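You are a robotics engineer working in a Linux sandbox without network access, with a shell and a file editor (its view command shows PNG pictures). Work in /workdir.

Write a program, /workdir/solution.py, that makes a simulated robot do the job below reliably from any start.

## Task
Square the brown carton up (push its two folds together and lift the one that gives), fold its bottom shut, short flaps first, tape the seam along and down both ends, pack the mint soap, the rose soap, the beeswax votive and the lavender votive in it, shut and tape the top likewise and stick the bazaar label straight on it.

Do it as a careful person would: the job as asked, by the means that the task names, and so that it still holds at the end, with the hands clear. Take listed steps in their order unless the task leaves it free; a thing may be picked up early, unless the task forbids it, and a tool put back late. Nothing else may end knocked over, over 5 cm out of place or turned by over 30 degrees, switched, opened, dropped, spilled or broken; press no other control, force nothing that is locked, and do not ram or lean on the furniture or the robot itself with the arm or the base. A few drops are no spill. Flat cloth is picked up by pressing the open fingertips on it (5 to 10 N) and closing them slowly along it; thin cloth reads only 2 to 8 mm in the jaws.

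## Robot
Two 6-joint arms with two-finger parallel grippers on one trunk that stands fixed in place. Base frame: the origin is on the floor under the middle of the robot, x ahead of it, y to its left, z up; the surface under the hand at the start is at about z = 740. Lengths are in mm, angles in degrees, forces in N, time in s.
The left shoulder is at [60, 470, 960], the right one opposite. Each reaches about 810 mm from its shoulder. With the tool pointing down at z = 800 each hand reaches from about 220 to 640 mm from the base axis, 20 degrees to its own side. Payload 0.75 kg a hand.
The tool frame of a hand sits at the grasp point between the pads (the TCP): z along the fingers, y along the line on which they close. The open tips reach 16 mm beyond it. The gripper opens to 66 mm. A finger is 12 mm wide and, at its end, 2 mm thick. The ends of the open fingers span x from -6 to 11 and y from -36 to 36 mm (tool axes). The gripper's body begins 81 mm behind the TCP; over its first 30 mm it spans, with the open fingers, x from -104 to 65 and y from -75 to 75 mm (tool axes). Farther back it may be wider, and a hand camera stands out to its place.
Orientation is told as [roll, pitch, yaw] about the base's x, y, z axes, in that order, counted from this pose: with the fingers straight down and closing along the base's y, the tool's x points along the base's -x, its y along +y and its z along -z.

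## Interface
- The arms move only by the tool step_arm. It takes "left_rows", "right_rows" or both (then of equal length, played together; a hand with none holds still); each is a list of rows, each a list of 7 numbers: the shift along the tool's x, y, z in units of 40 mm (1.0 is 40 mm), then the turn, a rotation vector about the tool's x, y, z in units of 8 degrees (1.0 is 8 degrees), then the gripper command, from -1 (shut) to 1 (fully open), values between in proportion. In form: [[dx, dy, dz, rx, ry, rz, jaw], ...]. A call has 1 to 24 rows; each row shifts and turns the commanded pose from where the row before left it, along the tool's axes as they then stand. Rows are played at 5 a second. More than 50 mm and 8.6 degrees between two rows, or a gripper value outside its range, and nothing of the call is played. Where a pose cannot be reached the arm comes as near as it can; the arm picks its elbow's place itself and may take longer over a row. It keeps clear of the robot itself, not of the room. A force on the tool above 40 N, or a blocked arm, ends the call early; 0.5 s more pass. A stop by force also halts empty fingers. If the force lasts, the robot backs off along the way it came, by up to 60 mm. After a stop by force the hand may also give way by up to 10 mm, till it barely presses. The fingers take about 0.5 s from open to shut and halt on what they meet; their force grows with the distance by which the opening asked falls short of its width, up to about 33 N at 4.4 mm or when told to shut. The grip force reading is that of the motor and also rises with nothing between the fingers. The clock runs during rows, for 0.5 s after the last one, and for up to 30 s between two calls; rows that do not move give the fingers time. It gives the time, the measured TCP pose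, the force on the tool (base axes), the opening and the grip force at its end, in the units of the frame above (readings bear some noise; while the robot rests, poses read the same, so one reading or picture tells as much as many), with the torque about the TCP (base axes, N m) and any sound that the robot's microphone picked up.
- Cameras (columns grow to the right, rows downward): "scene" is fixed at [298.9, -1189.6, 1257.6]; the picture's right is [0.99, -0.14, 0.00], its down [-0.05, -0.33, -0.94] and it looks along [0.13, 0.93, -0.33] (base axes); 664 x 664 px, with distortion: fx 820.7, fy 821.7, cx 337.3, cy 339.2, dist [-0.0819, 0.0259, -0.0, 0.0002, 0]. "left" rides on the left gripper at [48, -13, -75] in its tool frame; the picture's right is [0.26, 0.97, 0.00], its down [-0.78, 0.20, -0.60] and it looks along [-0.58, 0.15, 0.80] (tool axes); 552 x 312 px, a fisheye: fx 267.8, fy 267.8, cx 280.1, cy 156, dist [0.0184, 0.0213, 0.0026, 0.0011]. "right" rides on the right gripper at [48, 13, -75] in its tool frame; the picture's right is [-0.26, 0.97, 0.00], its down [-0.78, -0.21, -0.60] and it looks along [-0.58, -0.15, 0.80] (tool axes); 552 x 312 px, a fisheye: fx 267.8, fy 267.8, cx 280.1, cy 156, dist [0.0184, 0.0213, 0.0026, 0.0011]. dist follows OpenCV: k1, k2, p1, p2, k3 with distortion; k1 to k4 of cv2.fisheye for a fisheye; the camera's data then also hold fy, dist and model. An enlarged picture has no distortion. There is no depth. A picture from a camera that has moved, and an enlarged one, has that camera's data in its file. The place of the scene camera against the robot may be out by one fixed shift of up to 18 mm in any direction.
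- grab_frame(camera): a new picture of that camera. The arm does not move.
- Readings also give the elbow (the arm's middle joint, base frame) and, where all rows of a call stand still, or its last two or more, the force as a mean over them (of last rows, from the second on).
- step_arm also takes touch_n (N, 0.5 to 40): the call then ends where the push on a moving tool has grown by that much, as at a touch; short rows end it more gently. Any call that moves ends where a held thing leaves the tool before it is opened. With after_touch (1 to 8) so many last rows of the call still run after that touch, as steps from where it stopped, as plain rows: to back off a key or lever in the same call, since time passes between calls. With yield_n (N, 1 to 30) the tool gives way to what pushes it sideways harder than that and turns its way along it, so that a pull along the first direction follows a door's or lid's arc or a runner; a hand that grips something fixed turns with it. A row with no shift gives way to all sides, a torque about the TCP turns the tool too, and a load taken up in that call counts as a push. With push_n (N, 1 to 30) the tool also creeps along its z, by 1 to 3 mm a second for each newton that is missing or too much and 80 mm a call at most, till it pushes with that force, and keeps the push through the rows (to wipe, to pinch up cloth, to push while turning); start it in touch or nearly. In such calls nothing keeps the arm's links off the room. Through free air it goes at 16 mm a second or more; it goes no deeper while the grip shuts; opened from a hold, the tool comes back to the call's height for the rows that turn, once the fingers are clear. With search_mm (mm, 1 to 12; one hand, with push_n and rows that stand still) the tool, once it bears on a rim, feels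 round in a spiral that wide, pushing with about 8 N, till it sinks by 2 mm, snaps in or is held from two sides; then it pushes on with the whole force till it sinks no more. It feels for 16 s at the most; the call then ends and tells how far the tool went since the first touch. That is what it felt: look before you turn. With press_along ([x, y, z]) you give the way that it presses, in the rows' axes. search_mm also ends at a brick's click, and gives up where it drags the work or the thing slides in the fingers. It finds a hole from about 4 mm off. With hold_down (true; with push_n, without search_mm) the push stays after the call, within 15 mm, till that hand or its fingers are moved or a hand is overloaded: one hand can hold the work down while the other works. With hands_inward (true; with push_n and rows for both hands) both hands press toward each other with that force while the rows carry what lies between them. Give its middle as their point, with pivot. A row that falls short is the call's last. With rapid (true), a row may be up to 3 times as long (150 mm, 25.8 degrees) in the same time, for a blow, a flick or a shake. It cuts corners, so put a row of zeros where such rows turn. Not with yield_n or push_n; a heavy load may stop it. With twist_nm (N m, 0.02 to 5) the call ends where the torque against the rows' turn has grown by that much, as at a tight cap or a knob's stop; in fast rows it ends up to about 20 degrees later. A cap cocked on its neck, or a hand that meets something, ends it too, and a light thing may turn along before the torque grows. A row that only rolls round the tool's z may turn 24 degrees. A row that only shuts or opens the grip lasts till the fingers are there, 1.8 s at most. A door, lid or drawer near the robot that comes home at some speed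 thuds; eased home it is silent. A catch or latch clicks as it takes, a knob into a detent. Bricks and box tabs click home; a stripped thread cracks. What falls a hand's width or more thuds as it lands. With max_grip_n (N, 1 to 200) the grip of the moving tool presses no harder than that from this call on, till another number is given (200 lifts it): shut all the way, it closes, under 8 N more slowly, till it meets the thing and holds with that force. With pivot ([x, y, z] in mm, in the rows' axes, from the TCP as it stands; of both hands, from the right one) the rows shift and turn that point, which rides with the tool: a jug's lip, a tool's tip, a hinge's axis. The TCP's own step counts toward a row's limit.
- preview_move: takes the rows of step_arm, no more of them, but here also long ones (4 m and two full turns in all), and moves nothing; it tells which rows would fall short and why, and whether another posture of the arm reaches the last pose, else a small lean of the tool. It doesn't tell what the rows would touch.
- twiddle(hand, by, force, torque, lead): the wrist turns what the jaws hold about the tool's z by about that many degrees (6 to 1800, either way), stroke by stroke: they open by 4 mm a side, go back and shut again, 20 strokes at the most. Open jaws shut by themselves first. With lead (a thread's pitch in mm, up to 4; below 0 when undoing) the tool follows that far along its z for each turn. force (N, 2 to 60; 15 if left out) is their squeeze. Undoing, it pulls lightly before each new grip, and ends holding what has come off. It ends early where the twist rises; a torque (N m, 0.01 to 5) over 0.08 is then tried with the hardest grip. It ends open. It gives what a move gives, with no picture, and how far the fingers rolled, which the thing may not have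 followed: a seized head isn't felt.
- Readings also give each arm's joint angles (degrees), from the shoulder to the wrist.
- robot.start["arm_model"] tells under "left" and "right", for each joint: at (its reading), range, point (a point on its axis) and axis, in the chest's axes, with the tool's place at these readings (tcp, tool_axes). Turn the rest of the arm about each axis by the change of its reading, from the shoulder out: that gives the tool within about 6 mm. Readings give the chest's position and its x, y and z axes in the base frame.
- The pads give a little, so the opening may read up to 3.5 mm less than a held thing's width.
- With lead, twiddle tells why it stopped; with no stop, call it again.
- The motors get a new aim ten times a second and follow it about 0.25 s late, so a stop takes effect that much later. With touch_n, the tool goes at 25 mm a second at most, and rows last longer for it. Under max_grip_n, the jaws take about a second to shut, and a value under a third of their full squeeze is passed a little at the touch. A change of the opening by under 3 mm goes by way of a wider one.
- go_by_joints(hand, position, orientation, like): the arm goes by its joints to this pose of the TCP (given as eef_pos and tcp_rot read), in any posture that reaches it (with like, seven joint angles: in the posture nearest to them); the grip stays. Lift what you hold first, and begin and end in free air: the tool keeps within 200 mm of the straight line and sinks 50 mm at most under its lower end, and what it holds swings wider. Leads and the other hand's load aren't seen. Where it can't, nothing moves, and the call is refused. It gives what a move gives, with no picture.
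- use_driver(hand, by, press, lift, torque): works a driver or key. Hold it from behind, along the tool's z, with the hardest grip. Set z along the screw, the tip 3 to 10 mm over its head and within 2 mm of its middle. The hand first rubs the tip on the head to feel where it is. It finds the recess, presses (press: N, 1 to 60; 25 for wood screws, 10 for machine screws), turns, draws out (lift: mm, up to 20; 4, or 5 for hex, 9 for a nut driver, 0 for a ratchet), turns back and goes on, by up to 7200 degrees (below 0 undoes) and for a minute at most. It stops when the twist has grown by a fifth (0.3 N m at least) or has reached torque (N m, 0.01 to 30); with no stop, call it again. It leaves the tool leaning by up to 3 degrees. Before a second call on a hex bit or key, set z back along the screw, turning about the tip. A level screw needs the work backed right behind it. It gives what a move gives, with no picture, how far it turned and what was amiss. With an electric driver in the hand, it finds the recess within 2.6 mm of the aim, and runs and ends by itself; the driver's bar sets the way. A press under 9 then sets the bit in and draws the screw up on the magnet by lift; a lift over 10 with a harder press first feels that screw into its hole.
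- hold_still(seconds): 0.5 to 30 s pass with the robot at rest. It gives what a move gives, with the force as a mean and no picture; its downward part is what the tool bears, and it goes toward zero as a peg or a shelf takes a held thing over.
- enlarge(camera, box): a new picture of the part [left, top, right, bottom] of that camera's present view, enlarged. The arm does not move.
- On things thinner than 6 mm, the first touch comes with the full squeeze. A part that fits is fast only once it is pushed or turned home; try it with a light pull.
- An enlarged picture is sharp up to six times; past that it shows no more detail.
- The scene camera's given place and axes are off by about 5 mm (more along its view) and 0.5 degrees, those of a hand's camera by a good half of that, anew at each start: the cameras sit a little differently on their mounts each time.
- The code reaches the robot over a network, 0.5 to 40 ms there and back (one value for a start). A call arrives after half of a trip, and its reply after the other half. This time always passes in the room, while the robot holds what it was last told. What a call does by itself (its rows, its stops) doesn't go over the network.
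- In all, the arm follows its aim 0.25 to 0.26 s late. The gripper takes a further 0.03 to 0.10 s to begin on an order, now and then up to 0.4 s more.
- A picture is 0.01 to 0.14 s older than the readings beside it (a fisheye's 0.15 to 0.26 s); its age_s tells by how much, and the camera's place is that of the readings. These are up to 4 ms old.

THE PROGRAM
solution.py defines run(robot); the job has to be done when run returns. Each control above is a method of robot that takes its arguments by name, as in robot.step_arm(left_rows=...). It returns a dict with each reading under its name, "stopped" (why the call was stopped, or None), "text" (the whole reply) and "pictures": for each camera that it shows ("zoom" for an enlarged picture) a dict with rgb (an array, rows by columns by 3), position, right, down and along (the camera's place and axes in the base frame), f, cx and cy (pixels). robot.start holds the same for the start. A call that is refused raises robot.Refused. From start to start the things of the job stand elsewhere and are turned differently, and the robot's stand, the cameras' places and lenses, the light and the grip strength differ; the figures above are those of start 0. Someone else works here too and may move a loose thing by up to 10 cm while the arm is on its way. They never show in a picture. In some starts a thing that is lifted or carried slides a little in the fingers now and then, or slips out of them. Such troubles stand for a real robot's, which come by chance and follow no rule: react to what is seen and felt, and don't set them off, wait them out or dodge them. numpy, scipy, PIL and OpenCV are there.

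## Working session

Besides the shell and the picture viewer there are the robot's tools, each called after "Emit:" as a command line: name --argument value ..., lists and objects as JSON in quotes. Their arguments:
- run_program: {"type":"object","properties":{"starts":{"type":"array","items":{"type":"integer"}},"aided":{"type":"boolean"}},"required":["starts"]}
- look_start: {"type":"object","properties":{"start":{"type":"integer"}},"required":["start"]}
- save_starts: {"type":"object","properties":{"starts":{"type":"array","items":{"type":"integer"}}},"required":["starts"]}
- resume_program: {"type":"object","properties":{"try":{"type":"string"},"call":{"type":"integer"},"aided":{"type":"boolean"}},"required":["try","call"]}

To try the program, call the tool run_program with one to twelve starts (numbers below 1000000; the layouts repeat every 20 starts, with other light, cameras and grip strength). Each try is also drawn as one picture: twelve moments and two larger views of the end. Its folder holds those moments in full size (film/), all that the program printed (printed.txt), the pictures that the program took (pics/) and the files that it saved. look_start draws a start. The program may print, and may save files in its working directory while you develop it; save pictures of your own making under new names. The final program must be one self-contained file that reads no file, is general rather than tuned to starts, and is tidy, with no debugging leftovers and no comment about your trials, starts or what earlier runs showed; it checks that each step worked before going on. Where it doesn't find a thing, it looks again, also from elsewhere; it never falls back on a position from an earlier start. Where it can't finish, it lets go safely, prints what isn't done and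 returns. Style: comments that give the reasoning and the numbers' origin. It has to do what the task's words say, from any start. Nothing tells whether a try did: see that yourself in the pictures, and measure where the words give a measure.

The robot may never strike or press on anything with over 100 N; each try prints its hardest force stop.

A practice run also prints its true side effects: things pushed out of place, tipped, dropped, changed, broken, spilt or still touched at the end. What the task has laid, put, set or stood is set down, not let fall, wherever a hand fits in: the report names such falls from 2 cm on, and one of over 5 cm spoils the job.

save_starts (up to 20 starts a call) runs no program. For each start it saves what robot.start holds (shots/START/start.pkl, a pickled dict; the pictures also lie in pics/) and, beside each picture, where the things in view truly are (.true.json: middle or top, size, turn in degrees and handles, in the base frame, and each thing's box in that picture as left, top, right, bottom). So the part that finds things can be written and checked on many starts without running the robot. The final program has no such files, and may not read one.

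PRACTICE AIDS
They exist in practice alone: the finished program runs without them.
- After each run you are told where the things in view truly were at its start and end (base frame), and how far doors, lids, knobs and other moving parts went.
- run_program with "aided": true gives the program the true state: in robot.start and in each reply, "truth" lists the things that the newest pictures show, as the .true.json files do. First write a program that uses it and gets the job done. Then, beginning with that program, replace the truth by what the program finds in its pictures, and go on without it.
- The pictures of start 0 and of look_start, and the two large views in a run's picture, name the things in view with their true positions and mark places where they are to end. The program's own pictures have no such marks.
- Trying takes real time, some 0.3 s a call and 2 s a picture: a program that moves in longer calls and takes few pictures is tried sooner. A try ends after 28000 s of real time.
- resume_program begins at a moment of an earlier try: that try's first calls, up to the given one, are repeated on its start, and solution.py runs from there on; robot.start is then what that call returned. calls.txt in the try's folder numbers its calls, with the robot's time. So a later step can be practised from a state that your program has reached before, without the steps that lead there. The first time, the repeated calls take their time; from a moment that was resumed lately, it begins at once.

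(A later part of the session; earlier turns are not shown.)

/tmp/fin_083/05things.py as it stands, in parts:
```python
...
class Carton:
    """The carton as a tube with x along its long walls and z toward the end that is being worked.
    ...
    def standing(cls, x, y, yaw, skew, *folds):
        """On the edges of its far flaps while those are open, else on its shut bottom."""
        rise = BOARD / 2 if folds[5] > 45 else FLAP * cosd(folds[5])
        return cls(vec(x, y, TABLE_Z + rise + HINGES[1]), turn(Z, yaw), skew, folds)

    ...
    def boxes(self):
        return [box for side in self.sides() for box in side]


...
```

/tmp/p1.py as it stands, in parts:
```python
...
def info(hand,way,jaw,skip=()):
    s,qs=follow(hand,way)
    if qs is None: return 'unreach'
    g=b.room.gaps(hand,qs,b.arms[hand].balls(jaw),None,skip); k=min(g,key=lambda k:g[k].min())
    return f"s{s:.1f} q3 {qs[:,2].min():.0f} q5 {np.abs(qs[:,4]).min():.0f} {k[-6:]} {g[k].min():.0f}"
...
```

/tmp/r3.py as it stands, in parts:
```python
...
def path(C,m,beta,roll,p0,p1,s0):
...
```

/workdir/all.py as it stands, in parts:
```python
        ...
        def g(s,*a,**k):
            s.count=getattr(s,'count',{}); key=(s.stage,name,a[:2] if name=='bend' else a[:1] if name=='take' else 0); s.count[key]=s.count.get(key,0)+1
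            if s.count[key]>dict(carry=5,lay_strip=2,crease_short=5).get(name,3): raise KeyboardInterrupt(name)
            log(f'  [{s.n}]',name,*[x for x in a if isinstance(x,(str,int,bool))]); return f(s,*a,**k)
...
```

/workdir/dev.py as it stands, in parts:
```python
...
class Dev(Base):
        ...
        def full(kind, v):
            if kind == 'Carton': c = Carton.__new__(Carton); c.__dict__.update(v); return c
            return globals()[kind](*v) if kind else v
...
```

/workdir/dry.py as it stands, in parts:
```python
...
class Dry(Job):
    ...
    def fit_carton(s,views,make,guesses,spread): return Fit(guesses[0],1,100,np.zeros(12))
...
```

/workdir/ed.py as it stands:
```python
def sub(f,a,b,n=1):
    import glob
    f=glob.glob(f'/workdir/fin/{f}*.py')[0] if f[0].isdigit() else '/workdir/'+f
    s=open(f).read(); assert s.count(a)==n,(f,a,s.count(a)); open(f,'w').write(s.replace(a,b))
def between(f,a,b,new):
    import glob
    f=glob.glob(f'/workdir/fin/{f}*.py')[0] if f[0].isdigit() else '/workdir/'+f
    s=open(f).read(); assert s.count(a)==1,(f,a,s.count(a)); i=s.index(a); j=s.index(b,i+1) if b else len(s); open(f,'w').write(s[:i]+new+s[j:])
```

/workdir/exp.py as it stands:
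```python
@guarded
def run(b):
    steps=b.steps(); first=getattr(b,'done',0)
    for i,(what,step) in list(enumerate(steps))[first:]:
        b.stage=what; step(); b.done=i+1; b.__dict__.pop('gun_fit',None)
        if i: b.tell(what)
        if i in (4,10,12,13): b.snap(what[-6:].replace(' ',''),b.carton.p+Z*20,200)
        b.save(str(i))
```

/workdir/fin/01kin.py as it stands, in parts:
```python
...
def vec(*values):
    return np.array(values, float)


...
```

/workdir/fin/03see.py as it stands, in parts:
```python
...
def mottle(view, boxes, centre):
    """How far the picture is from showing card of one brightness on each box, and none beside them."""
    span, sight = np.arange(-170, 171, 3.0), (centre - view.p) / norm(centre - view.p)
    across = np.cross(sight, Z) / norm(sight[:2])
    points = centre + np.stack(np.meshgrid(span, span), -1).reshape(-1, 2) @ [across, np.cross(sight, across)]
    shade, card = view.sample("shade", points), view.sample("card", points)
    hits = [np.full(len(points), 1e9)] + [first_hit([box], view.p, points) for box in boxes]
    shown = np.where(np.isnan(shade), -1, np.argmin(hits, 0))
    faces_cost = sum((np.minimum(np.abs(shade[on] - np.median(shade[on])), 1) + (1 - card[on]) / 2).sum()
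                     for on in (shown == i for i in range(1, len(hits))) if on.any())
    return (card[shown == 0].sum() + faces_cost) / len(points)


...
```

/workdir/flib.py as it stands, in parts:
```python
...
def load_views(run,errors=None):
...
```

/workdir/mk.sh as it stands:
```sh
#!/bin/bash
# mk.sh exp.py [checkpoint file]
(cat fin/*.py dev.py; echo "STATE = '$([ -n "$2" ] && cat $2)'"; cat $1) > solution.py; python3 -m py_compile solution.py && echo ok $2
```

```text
truly, at the end (base frame, mm): brown carton middle [417.0, -138.0, 742.0], turned -82.0 degrees; mint soap middle [397.0, 140.0, 753.0], turned -68.0 degrees; rose soap middle [507.0, 247.0, 753.0], turned -14.0 degrees; beeswax votive middle [394.0, 236.0, 758.0], turned -138.0 degrees; lavender votive middle [431.0, 36.0, 758.0], turned -157.0 degrees; bazaar label middle [535.0, 99.0, 815.0], turned -101.0 degrees; brown carton back bottom flap middle [333.0, -177.0, 893.0], turned to 0.0 degrees (shut 90.0, open 0.0); brown carton back wall middle [421.0, -165.0, 893.0], turned to 100.3 degrees (shut 90.0, open 0.0); brown carton right bottom flap middle [350.0, -274.0, 817.0], turned to -0.5 degrees (shut 90.0, open 0.0); brown carton right wall middle [434.0, -262.0, 817.0], turned to 79.7 degrees (shut 90.0, open 0.0); brown carton back top flap middle [509.0, -152.0, 894.0], turned to -1.3 degrees (shut 90.0, open 0.0); brown carton left bottom flap middle [320.0, -52.0, 818.0], turned to 0.5 degrees (shut 90.0, open 0.0); brown carton front bottom flap middle [329.0, -150.0, 743.0], turned to 1.3 degrees (shut 90.0, open 0.0); brown carton right top flap middle [519.0, -251.0, 817.0], turned to -0.0 degrees (shut 90.0, open 0.0); brown carton left wall middle [404.0, -41.0, 818.0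], turned to 79.7 degrees (shut 90.0, open 0.0); brown carton left top flap middle [488.0, -30.0, 818.0], turned to 1.3 degrees (shut 90.0, open 0.0)
truly, parts that move: brown carton left bottom flap turns from 90 (shut) to 0 (open) degrees: 0 at the start, 0 to 0.5 on the way, 0.5 at the end; brown carton front bottom flap turns from 90 (shut) to 0 (open) degrees: 0 at the start, 0 to 1.4 on the way, 1.3 at the end; brown carton left wall turns from 90 (shut) to 0 (open) degrees: 2 at the start, 2 to 127.6 on the way, 79.7 at the end; brown carton back bottom flap turns from 90 (shut) to 0 (open) degrees: 0 at the start, 0 to 0 on the way, 0 at the end; brown carton back wall turns from 90 (shut) to 0 (open) degrees: 178 at the start, 52.4 to 178 on the way, 100.3 at the end; brown carton left top flap turns from 90 (shut) to 0 (open) degrees: 0 at the start, 0 to 1.3 on the way, 1.3 at the end; brown carton front top flap turns from 90 (shut) to 0 (open) degrees: 0 at the start, 0 to 0.1 on the way, 0.1 at the end; brown carton back top flap turns from 90 (shut) to 0 (open) degrees: 0 at the start, -1.3 to 0 on the way, -1.3 at the end

start 9: the program ran to its end; ended at 203 s after 101 calls; force stops 0; side effects: none; picture: runs/085_start9/film.png
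truly, at the start (base frame, mm): brown carton middle [346.0, -242.0, 742.0], turned -87.0 degrees; mint soap middle [367.0, 30.0, 753.0], turned -105.0 degrees; brown carton inside top [302.0, -244.0, 818.0], turned -87.0 degrees; rose soap middle [467.0, 64.0, 753.0], turned 93.0 degrees; beeswax votive middle [345.0, 120.0, 758.0], turned -22.0 degrees; lavender votive middle [355.0, -53.0, 758.0], turned 12.0 degrees; bazaar label middle [586.0, -47.0, 815.0], turned -85.0 degrees; brown carton left wall middle [345.0, -207.0, 748.0], turned to 2.0 degrees (shut 90.0, open 0.0); brown carton left bottom flap middle [260.0, -211.0, 748.0], turned to 0.0 degrees (shut 90.0, open 0.0); brown carton left top flap middle [430.0, -203.0, 748.0], turned to 0.0 degrees (shut 90.0, open 0.0); brown carton front bottom flap middle [258.0, -246.0, 742.0], turned to 0.0 degrees (shut 90.0, open 0.0); brown carton front top flap middle [435.0, -238.0, 742.0], turned to 0.0 degrees (shut 90.0, open 0.0); brown carton back wall middle [353.0, -392.0, 751.0], turned to 178.0 degrees (shut 90.0, open 0.0); brown carton back bottom flap middle [264.0, -396.0, 751.0], turned to 0.0 degrees (shut 90.0, open 0.0); brown carton back top flap middle [442.0, -388.0, 751.0], turned to 0.0 degrees (shut 90.0, open 0.0); label feeder middle [612.0, -44.0, 777.0], turned -85.0 degrees
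truly, at the end (base frame, mm): brown carton middle [357.0, -228.0, 742.0], turned -89.0 degrees; mint soap middle [368.0, 33.0, 753.0], turned -102.0 degrees; rose soap middle [467.0, 64.0, 753.0], turned 93.0 degrees; beeswax votive middle [345.0, 120.0, 758.0], turned -22.0 degrees; lavender votive middle [292.0, 58.0, 758.0], turned -63.0 degrees; bazaar label middle [586.0, -47.0, 815.0], turned -85.0 degrees; brown carton back bottom flap middle [268.0, -259.0, 893.0], turned to 0.0 degrees (shut 90.0, open 0.0); brown carton right bottom flap middle [274.0, -356.0, 817.0], turned to -0.0 degrees (shut 90.0, open 0.0); brown carton back wall middle [357.0, -257.0, 893.0], turned to 101.3 degrees (shut 90.0, open 0.0); brown carton right wall middle [359.0, -354.0, 817.0], turned to 78.7 degrees (shut 90.0, open 0.0); brown carton back top flap middle [446.0, -255.0, 893.0], turned to 0.0 degrees (shut 90.0, open 0.0); brown carton left bottom flap middle [270.0, -132.0, 818.0], turned to 0.0 degrees (shut 90.0, open 0.0); brown carton right top flap middle [444.0, -353.0, 817.0], turned to -0.0 degrees (shut 90.0, open 0.0); brown carton front bottom flap middle [268.0, -230.0, 742.0], turned to 0.1 degrees (shut 90.0, open 0.0); brown carton left wall middle [355.0, -131.0, 818.0], turned to 78.7 degrees (shut 90.0, open 0.0); brown carton left top flap middle [440.0, -129.0, 818.0], turned to 0.0 degrees (shut 90.0, open 0.0)
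truly, parts that move: brown carton left wall turns from 90 (shut) to 0 (open) degrees: 2 at the start, 2 to 125.4 on the way, 78.7 at the end; brown carton left bottom flap turns from 90 (shut) to 0 (open) degrees: 0 at the start, 0 to 0 on the way, 0 at the end; brown carton left top flap turns from 90 (shut) to 0 (open) degrees: 0 at the start, 0 to 0 on the way, 0 at the end; brown carton front bottom flap turns from 90 (shut) to 0 (open) degrees: 0 at the start, 0 to 0.1 on the way, 0.1 at the end; brown carton front top flap turns from 90 (shut) to 0 (open) degrees: 0 at the start, 0 to 0.2 on the way, 0.2 at the end; brown carton back wall turns from 90 (shut) to 0 (open) degrees: 178 at the start, 54.6 to 178 on the way, 101.3 at the end; brown carton back bottom flap turns from 90 (shut) to 0 (open) degrees: 0 at the start, 0 to 0 on the way, 0 at the end; brown carton back top flap turns from 90 (shut) to 0 (open) degrees: 0 at the start, 0 to 0 on the way, 0 at the end

start 12: the program ran to its end; ended at 208 s after 101 calls; force stops 0; side effects: none; picture: runs/085_start12/film.png
truly, at the start (base frame, mm): brown carton middle [460.0, -100.0, 742.0], turned -90.0 degrees; mint soap middle [523.0, 79.0, 753.0], turned 117.0 degrees; brown carton inside top [415.0, -100.0, 818.0], turned -90.0 degrees; rose soap middle [494.0, 236.0, 753.0], turned -41.0 degrees; beeswax votive middle [345.0, 150.0, 758.0], turned 126.0 degrees; lavender votive middle [619.0, 51.0, 758.0], turned 103.0 degrees; bazaar label middle [625.0, 170.0, 815.0], turned -90.0 degrees; brown carton left bottom flap middle [375.0, -65.0, 748.0], turned to 0.0 degrees (shut 90.0, open 0.0); brown carton front bottom flap middle [371.0, -100.0, 742.0], turned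 to 0.0 degrees (shut 90.0, open 0.0); brown carton left wall middle [460.0, -65.0, 748.0], turned to 2.0 degrees (shut 90.0, open 0.0); brown carton back bottom flap middle [371.0, -250.0, 751.0], turned to 0.0 degrees (shut 90.0, open 0.0); brown carton back wall middle [460.0, -250.0, 751.0], turned to 178.0 degrees (shut 90.0, open 0.0); brown carton left top flap middle [545.0, -65.0, 748.0], turned to 0.0 degrees (shut 90.0, open 0.0); brown carton front top flap middle [549.0, -100.0, 742.0], turned to 0.0 degrees (shut 90.0, open 0.0); brown carton back top flap middle [549.0, -250.0, 751.0], turned to 0.0 degrees (shut 90.0, open 0.0); label feeder middle [651.0, 170.0, 777.0], turned -90.0 degrees
truly, at the end (base frame, mm): brown carton middle [461.0, -86.0, 742.0], turned -91.0 degrees; mint soap middle [528.0, 88.0, 753.0], turned 113.0 degrees; rose soap middle [494.0, 236.0, 753.0], turned -41.0 degrees; beeswax votive middle [345.0, 150.0, 758.0], turned 126.0 degrees; lavender votive middle [378.0, 86.0, 758.0], turned 91.0 degrees; bazaar label middle [625.0, 170.0, 815.0], turned -90.0 degrees; brown carton back bottom flap middle [371.0, -111.0, 893.0], turned to 0.0 degrees (shut 90.0, open 0.0); brown carton right bottom flap middle [373.0, -209.0, 817.0], turned to -0.0 degrees (shut 90.0, open 0.0); brown carton back wall middle [460.0, -113.0, 893.0], turned to 100.3 degrees (shut 90.0, open 0.0); brown carton right wall middle [458.0, -211.0, 817.0], turned to 79.7 degrees (shut 90.0, open 0.0); brown carton back top flap middle [549.0, -115.0, 893.0], turned to 0.0 degrees (shut 90.0, open 0.0); brown carton right top flap middle [543.0, -213.0, 817.0], turned to -0.0 degrees (shut 90.0, open 0.0); brown carton left bottom flap middle [378.0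, 13.0, 818.0], turned to 1.3 degrees (shut 90.0, open 0.0); brown carton front bottom flap middle [372.0, -84.0, 742.0], turned to 0.0 degrees (shut 90.0, open 0.0); brown carton left wall middle [463.0, 12.0, 818.0], turned to 79.7 degrees (shut 90.0, open 0.0); brown carton left top flap middle [548.0, 10.0, 818.0], turned to 0.0 degrees (shut 90.0, open 0.0)
truly, parts that move: brown carton left bottom flap turns from 90 (shut) to 0 (open) degrees: 0 at the start, 0 to 1.3 on the way, 1.3 at the end; brown carton front bottom flap turns from 90 (shut) to 0 (open) degrees: 0 at the start, 0 to 0 on the way, 0 at the end; brown carton left wall turns from 90 (shut) to 0 (open) degrees: 2 at the start, 2 to 127.9 on the way, 79.7 at the end; brown carton back bottom flap turns from 90 (shut) to 0 (open) degrees: 0 at the start, 0 to 0 on the way, 0 at the end; brown carton back wall turns from 90 (shut) to 0 (open) degrees: 178 at the start, 52.1 to 178 on the way, 100.3 at the end; brown carton left top flap turns from 90 (shut) to 0 (open) degrees: 0 at the start, 0 to 0 on the way, 0 at the end; brown carton front top flap turns from 90 (shut) to 0 (open) degrees: 0 at the start, 0 to 0.1 on the way, 0.1 at the end; brown carton back top flap turns from 90 (shut) to 0 (open) degrees: 0 at the start, 0 to 0 on the way, 0 at the end

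start 14: the program ran to its end; ended at 240 s after 129 calls; force stops 0; side effects: none; picture: runs/085_start14/film.png
truly, at the start (base frame, mm): brown carton middle [486.0, -129.0, 742.0], turned -82.0 degrees; mint soap middle [468.0, 55.0, 753.0], turned 26.0 degrees; brown carton inside top [442.0, -135.0, 818.0], turned -82.0 degrees; rose soap middle [546.0, 148.0, 753.0], turned 175.0 degrees; beeswax votive middle [348.0, 116.0, 758.0], turned 92.0 degrees; lavender votive middle [439.0, 173.0, 758.0], turned 180.0 degrees; bazaar label middle [642.0, 61.0, 815.0], turned -65.0 degrees; brown carton front bottom flap middle [398.0, -141.0, 742.0], turned to 0.0 degrees (shut 90.0, open 0.0); brown carton left bottom flap middle [397.0, -106.0, 748.0], turned to 0.0 degrees (shut 90.0, open 0.0); brown carton back bottom flap middle [420.0, -290.0, 751.0], turned to 0.0 degrees (shut 90.0, open 0.0); brown carton left wall middle [481.0, -94.0, 748.0], turned to 2.0 degrees (shut 90.0, open 0.0); brown carton right bottom flap middle [429.0, -324.0, 744.0], turned to -0.0 degrees (shut 90.0, open 0.0); brown carton back wall middle [508.0, -277.0, 751.0], turned to 178.0 degrees (shut 90.0, open 0.0); brown carton right wall middle [513.0, -312.0, 744.0], turned to 2.0 degrees (shut 90.0, open 0.0); brown carton left top flap middle [565.0, -82.0, 748.0], turned to 0.0 degrees (shut 90.0, open 0.0); brown carton front top flap middle [574.0, -116.0, 742.0], turned to 0.0 degrees (shut 90.0, open 0.0)
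truly, at the end (base frame, mm): brown carton middle [456.0, -92.0, 742.0], turned -81.0 degrees; mint soap middle [541.0, -616.0, 753.0], turned -15.0 degrees; brown carton inside top [412.0, -99.0, 818.0], turned -81.0 degrees; rose soap middle [546.0, 148.0, 753.0], turned 175.0 degrees; beeswax votive middle [348.0, 116.0, 758.0], turned 92.0 degrees; lavender votive middle [436.0, 185.0, 758.0], turned -177.0 degrees; bazaar label middle [642.0, 61.0, 815.0], turned -65.0 degrees; brown carton back bottom flap middle [372.0, -128.0, 894.0], turned to 0.0 degrees (shut 90.0, open 0.0); brown carton back wall middle [460.0, -114.0, 894.0], turned to 98.6 degrees (shut 90.0, open 0.0); brown carton right bottom flap middle [392.0, -227.0, 817.0], turned to -0.0 degrees (shut 90.0, open 0.0); brown carton right wall middle [476.0, -214.0, 818.0], turned to 81.4 degrees (shut 90.0, open 0.0); brown carton back top flap middle [548.0, -100.0, 894.0], turned to 0.0 degrees (shut 90.0, open 0.0); brown carton left bottom flap middle [356.0, -7.0, 818.0], turned to 0.0 degrees (shut 90.0, open 0.0); brown carton front bottom flap middle [369.0, -107.0, 742.0], turned to 0.1 degrees (shut 90.0, open 0.0); brown carton right top flap middle [560.0, -200.0, 817.0], turned to -0.0 degrees (shut 90.0, open 0.0); brown carton left wall middle [440.0, 7.0, 818.0], turned to 81.4 degrees (shut 90.0, open 0.0)
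truly, parts that move: brown carton front bottom flap turns from 90 (shut) to 0 (open) degrees: 0 at the start, 0 to 0.1 on the way, 0.1 at the end; brown carton left bottom flap turns from 90 (shut) to 0 (open) degrees: 0 at the start, 0 to 0 on the way, 0 at the end; brown carton back bottom flap turns from 90 (shut) to 0 (open) degrees: 0 at the start, 0 to 0 on the way, 0 at the end; brown carton left wall turns from 90 (shut) to 0 (open) degrees: 2 at the start, 2 to 131 on the way, 81.4 at the end; brown carton right bottom flap turns from 90 (shut) to 0 (open) degrees: -0 at the start, -0 to -0 on the way, -0 at the end; brown carton back wall turns from 90 (shut) to 0 (open) degrees: 178 at the start, 49 to 178 on the way, 98.6 at the end; brown carton right wall turns from 90 (shut) to 0 (open) degrees: 2 at the start, 2 to 131 on the way, 81.4 at the end; brown carton left top flap turns from 90 (shut) to 0 (open) degrees: 0 at the start, 0 to 0 on the way, 0 at the end

start 18: the program ran to its end; ended at 261 s after 151 calls; force stops 0; side effects: none; picture: runs/085_start18/film.png
truly, at the start (base frame, mm): brown carton middle [393.0, -150.0, 742.0], turned -86.0 degrees; mint soap middle [375.0, 32.0, 753.0], turned 33.0 degrees; brown carton inside top [348.0, -153.0, 818.0], turned -86.0 degrees; rose soap middle [478.0, 136.0, 753.0], turned -128.0 degrees; beeswax votive middle [554.0, 19.0, 758.0], turned -124.0 degrees; lavender votive middle [617.0, -90.0, 758.0], turned 57.0 degrees; bazaar label middle [586.0, 134.0, 815.0], turned -86.0 degrees; brown carton left wall middle [390.0, -115.0, 748.0], turned to 2.0 degrees (shut 90.0, open 0.0); brown carton left bottom flap middle [306.0, -121.0, 748.0], turned to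 0.0 degrees (shut 90.0, open 0.0); brown carton front bottom flap middle [304.0, -156.0, 742.0], turned to 0.0 degrees (shut 90.0, open 0.0); brown carton left top flap middle [475.0, -109.0, 748.0], turned to 0.0 degrees (shut 90.0, open 0.0); brown carton front top flap middle [481.0, -144.0, 742.0], turned to 0.0 degrees (shut 90.0, open 0.0); brown carton back wall middle [403.0, -300.0, 751.0], turned to 178.0 degrees (shut 90.0, open 0.0); brown carton back bottom flap middle [315.0, -306.0, 751.0], turned to 0.0 degrees (shut 90.0, open 0.0); brown carton back top flap middle [492.0, -293.0, 751.0], turned to 0.0 degrees (shut 90.0, open 0.0); brown carton right wall middle [406.0, -335.0, 744.0], turned to 2.0 degrees (shut 90.0, open 0.0)
truly, at the end (base frame, mm): brown carton middle [402.0, -137.0, 742.0], turned -87.0 degrees; mint soap middle [460.0, -682.0, 753.0], turned -16.0 degrees; rose soap middle [352.0, 153.0, 753.0], turned 164.0 degrees; beeswax votive middle [554.0, 19.0, 758.0], turned -124.0 degrees; lavender votive middle [340.0, -699.0, 758.0], turned 68.0 degrees; bazaar label middle [586.0, 134.0, 815.0], turned -86.0 degrees; brown carton back bottom flap middle [315.0, -171.0, 892.0], turned to 0.0 degrees (shut 90.0, open 0.0); brown carton right bottom flap middle [323.0, -268.0, 817.0], turned to -0.0 degrees (shut 90.0, open 0.0); brown carton back wall middle [404.0, -167.0, 892.0], turned to 101.5 degrees (shut 90.0, open 0.0); brown carton right wall middle [408.0, -264.0, 817.0], turned to 78.5 degrees (shut 90.0, open 0.0); brown carton back top flap middle [492.0, -162.0, 892.0], turned to 0.0 degrees (shut 90.0, open 0.0); brown carton left bottom flap middle [313.0, -44.0, 818.0], turned to 0.0 degrees (shut 90.0, open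 0.0); brown carton front bottom flap middle [313.0, -141.0, 742.0], turned to 0.1 degrees (shut 90.0, open 0.0); brown carton right top flap middle [493.0, -259.0, 817.0], turned to -0.0 degrees (shut 90.0, open 0.0); brown carton left wall middle [397.0, -40.0, 818.0], turned to 78.5 degrees (shut 90.0, open 0.0); brown carton left top flap middle [482.0, -36.0, 818.0], turned to 0.0 degrees (shut 90.0, open 0.0)
truly, parts that move: brown carton left wall turns from 90 (shut) to 0 (open) degrees: 2 at the start, 2 to 125.4 on the way, 78.5 at the end; brown carton left bottom flap turns from 90 (shut) to 0 (open) degrees: 0 at the start, 0 to 0 on the way, 0 at the end; brown carton front bottom flap turns from 90 (shut) to 0 (open) degrees: 0 at the start, 0 to 0.1 on the way, 0.1 at the end; brown carton left top flap turns from 90 (shut) to 0 (open) degrees: 0 at the start, 0 to 0 on the way, 0 at the end; brown carton front top flap turns from 90 (shut) to 0 (open) degrees: 0 at the start, 0 to 0 on the way, 0 at the end; brown carton back wall turns from 90 (shut) to 0 (open) degrees: 178 at the start, 54.6 to 178 on the way, 101.5 at the end; brown carton back bottom flap turns from 90 (shut) to 0 (open) degrees: 0 at the start, 0 to 0 on the way, 0 at the end; brown carton back top flap turns from 90 (shut) to 0 (open) degrees: 0 at the start, 0 to 0 on the way, 0 at the end
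```

```bash
cd /workdir; tail -n 6 runs/085_start{0,9}/log.txt | cut -c1-200; sed -n '/def stand_up/,$p' fin/08open.py
```

```text
==> runs/085_start0/log.txt <==
                     for on in (shown == i for i in range(1, len(hits))) if on.any())
  File "solution.py", line 483, in <genexpr>
    faces_cost = sum((np.minimum(np.abs(shade[on] - np.median(shade[on])), 1) + (1 - card[on]) / 2).sum()
                                        ~~~~~^^^^
IndexError: boolean index did not match indexed array along axis 1; size of axis is 1 but size of corresponding boolean axis is 12996


==> runs/085_start9/log.txt <==
                     for on in (shown == i for i in range(1, len(hits))) if on.any())
  File "solution.py", line 483, in <genexpr>
    faces_cost = sum((np.minimum(np.abs(shade[on] - np.median(shade[on])), 1) + (1 - card[on]) / 2).sum()
                                        ~~~~~^^^^
IndexError: boolean index did not match indexed array along axis 1; size of axis is 1 but size of corresponding boolean axis is 12996

    def stand_up(self):
        """Stands the squared tube on the spot, bottom flaps up."""
        for _ in range(3):
            lying = self.carton
            if lying.stands:
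                return
            way = self.begin(self.standing_plan(lying), "pinch the carton's flap")
            self.move("right", Row(jaw=60), *way[1:3], speed=100)
            self.move("right", Row(jaw=SHUT), STAY, STAY, max_grip_n=200)
            self.move("right", *way[3:7], speed=100)
            self.move("right", way[7], speed=40)
            self.move("right", Row(jaw=45), STAY, way[8])
            self.note_carton(Carton.standing(*self.spot[:2], SEAM, lying.skew, *[0] * 8))
            try:
                self.see_carton()
            except Trouble:
                self.note_carton(lying)
                self.see_lying(lying.skew)
        raise Trouble("the carton could not be stood up")
```

```bash
cd /workdir && cat > /tmp/e1.py <<'E'
from ed import *
sub('03','''np.stack(np.meshgrid(span, span), -1).reshape(-1, 2) @ [across, np.cross(sight, across)]''','''np.stack(np.meshgrid(span, span), -1) @ [across, np.cross(sight, across)]''')
sub('03','[np.full(len(points), 1e9)]','[np.full(shade.shape, 1e9)]')
sub('03','faces_cost) / len(points)','faces_cost) / shade.size')
E
PYTHONPATH=. python3 /tmp/e1.py; cat > /tmp/b4.py <<'E'
import sys; sys.path.insert(0,'/workdir')
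from flib import *
class F(Job):
    def __init__(s): s.places={}; s.room={}
V=load_views('084_start5'); vs=[v for v in V if v.info['n']<=264][-2:]
x=vec(416,-234,140,92,93,-3,42,-2,0,0,0,0); G=[]
for f in (92,68,150,42): g=x.copy(); g[6]=f; G.append(g)
t=time.time(); r=F().fit_carton(vs,Carton.standing,G,(20,20,8,5,15,15,15,15,.1,5,.1,5)); print(r.x,r.share,time.time()-t)
print([mottle(v,Carton.standing(*r.x).boxes(),Carton.standing(*r.x).top) for v in vs])
E
python3 /tmp/b4.py; grep -n 'see_tube\|fit_carton' fin/*.py
```

```text
[ 422.9 -241.1  141.9   88.2   91.4   -4.6  115.6   -0.3    0.     0.5    0.     1.3] 0.791095890410959 1.635091781616211
[np.float32(0.18693781), np.float32(0.10940032)]
fin/06find.py:134:    def fit_carton(self, views, make, guesses, spread):
fin/06find.py:155:    def see_tube(self, make, guesses, spread, looks):
fin/06find.py:163:            found = self.fit_carton(views[-2:], make, guesses, spread)
fin/06find.py:174:        if not self.see_tube(Carton.standing, guesses, (20, 20, 8, 5, 15, 15, 15, 15, 0.1, sway, 0.1, sway), looks):
fin/08open.py:222:        if not self.see_tube(Carton.lying, [vec(*fold[:2], c.yaw, skew) for skew in skews], (20, 20, 8, 12), looks):
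```

```bash
cd /workdir && cat >> /tmp/b4.py <<'E'
V=load_views('085_start9'); vs=V[-2:]
r=F().fit_carton(vs,Carton.lying,[vec(355,-118,-89,s) for s in (80,40,5)],(20,20,8,12)); print(r.x,r.share)
E
python3 /tmp/b4.py | tail -1; ./mk.sh all.py
```

```text
[ 356.6 -113.4  -88.5   78.7] 0.7887931034482759
ok
```

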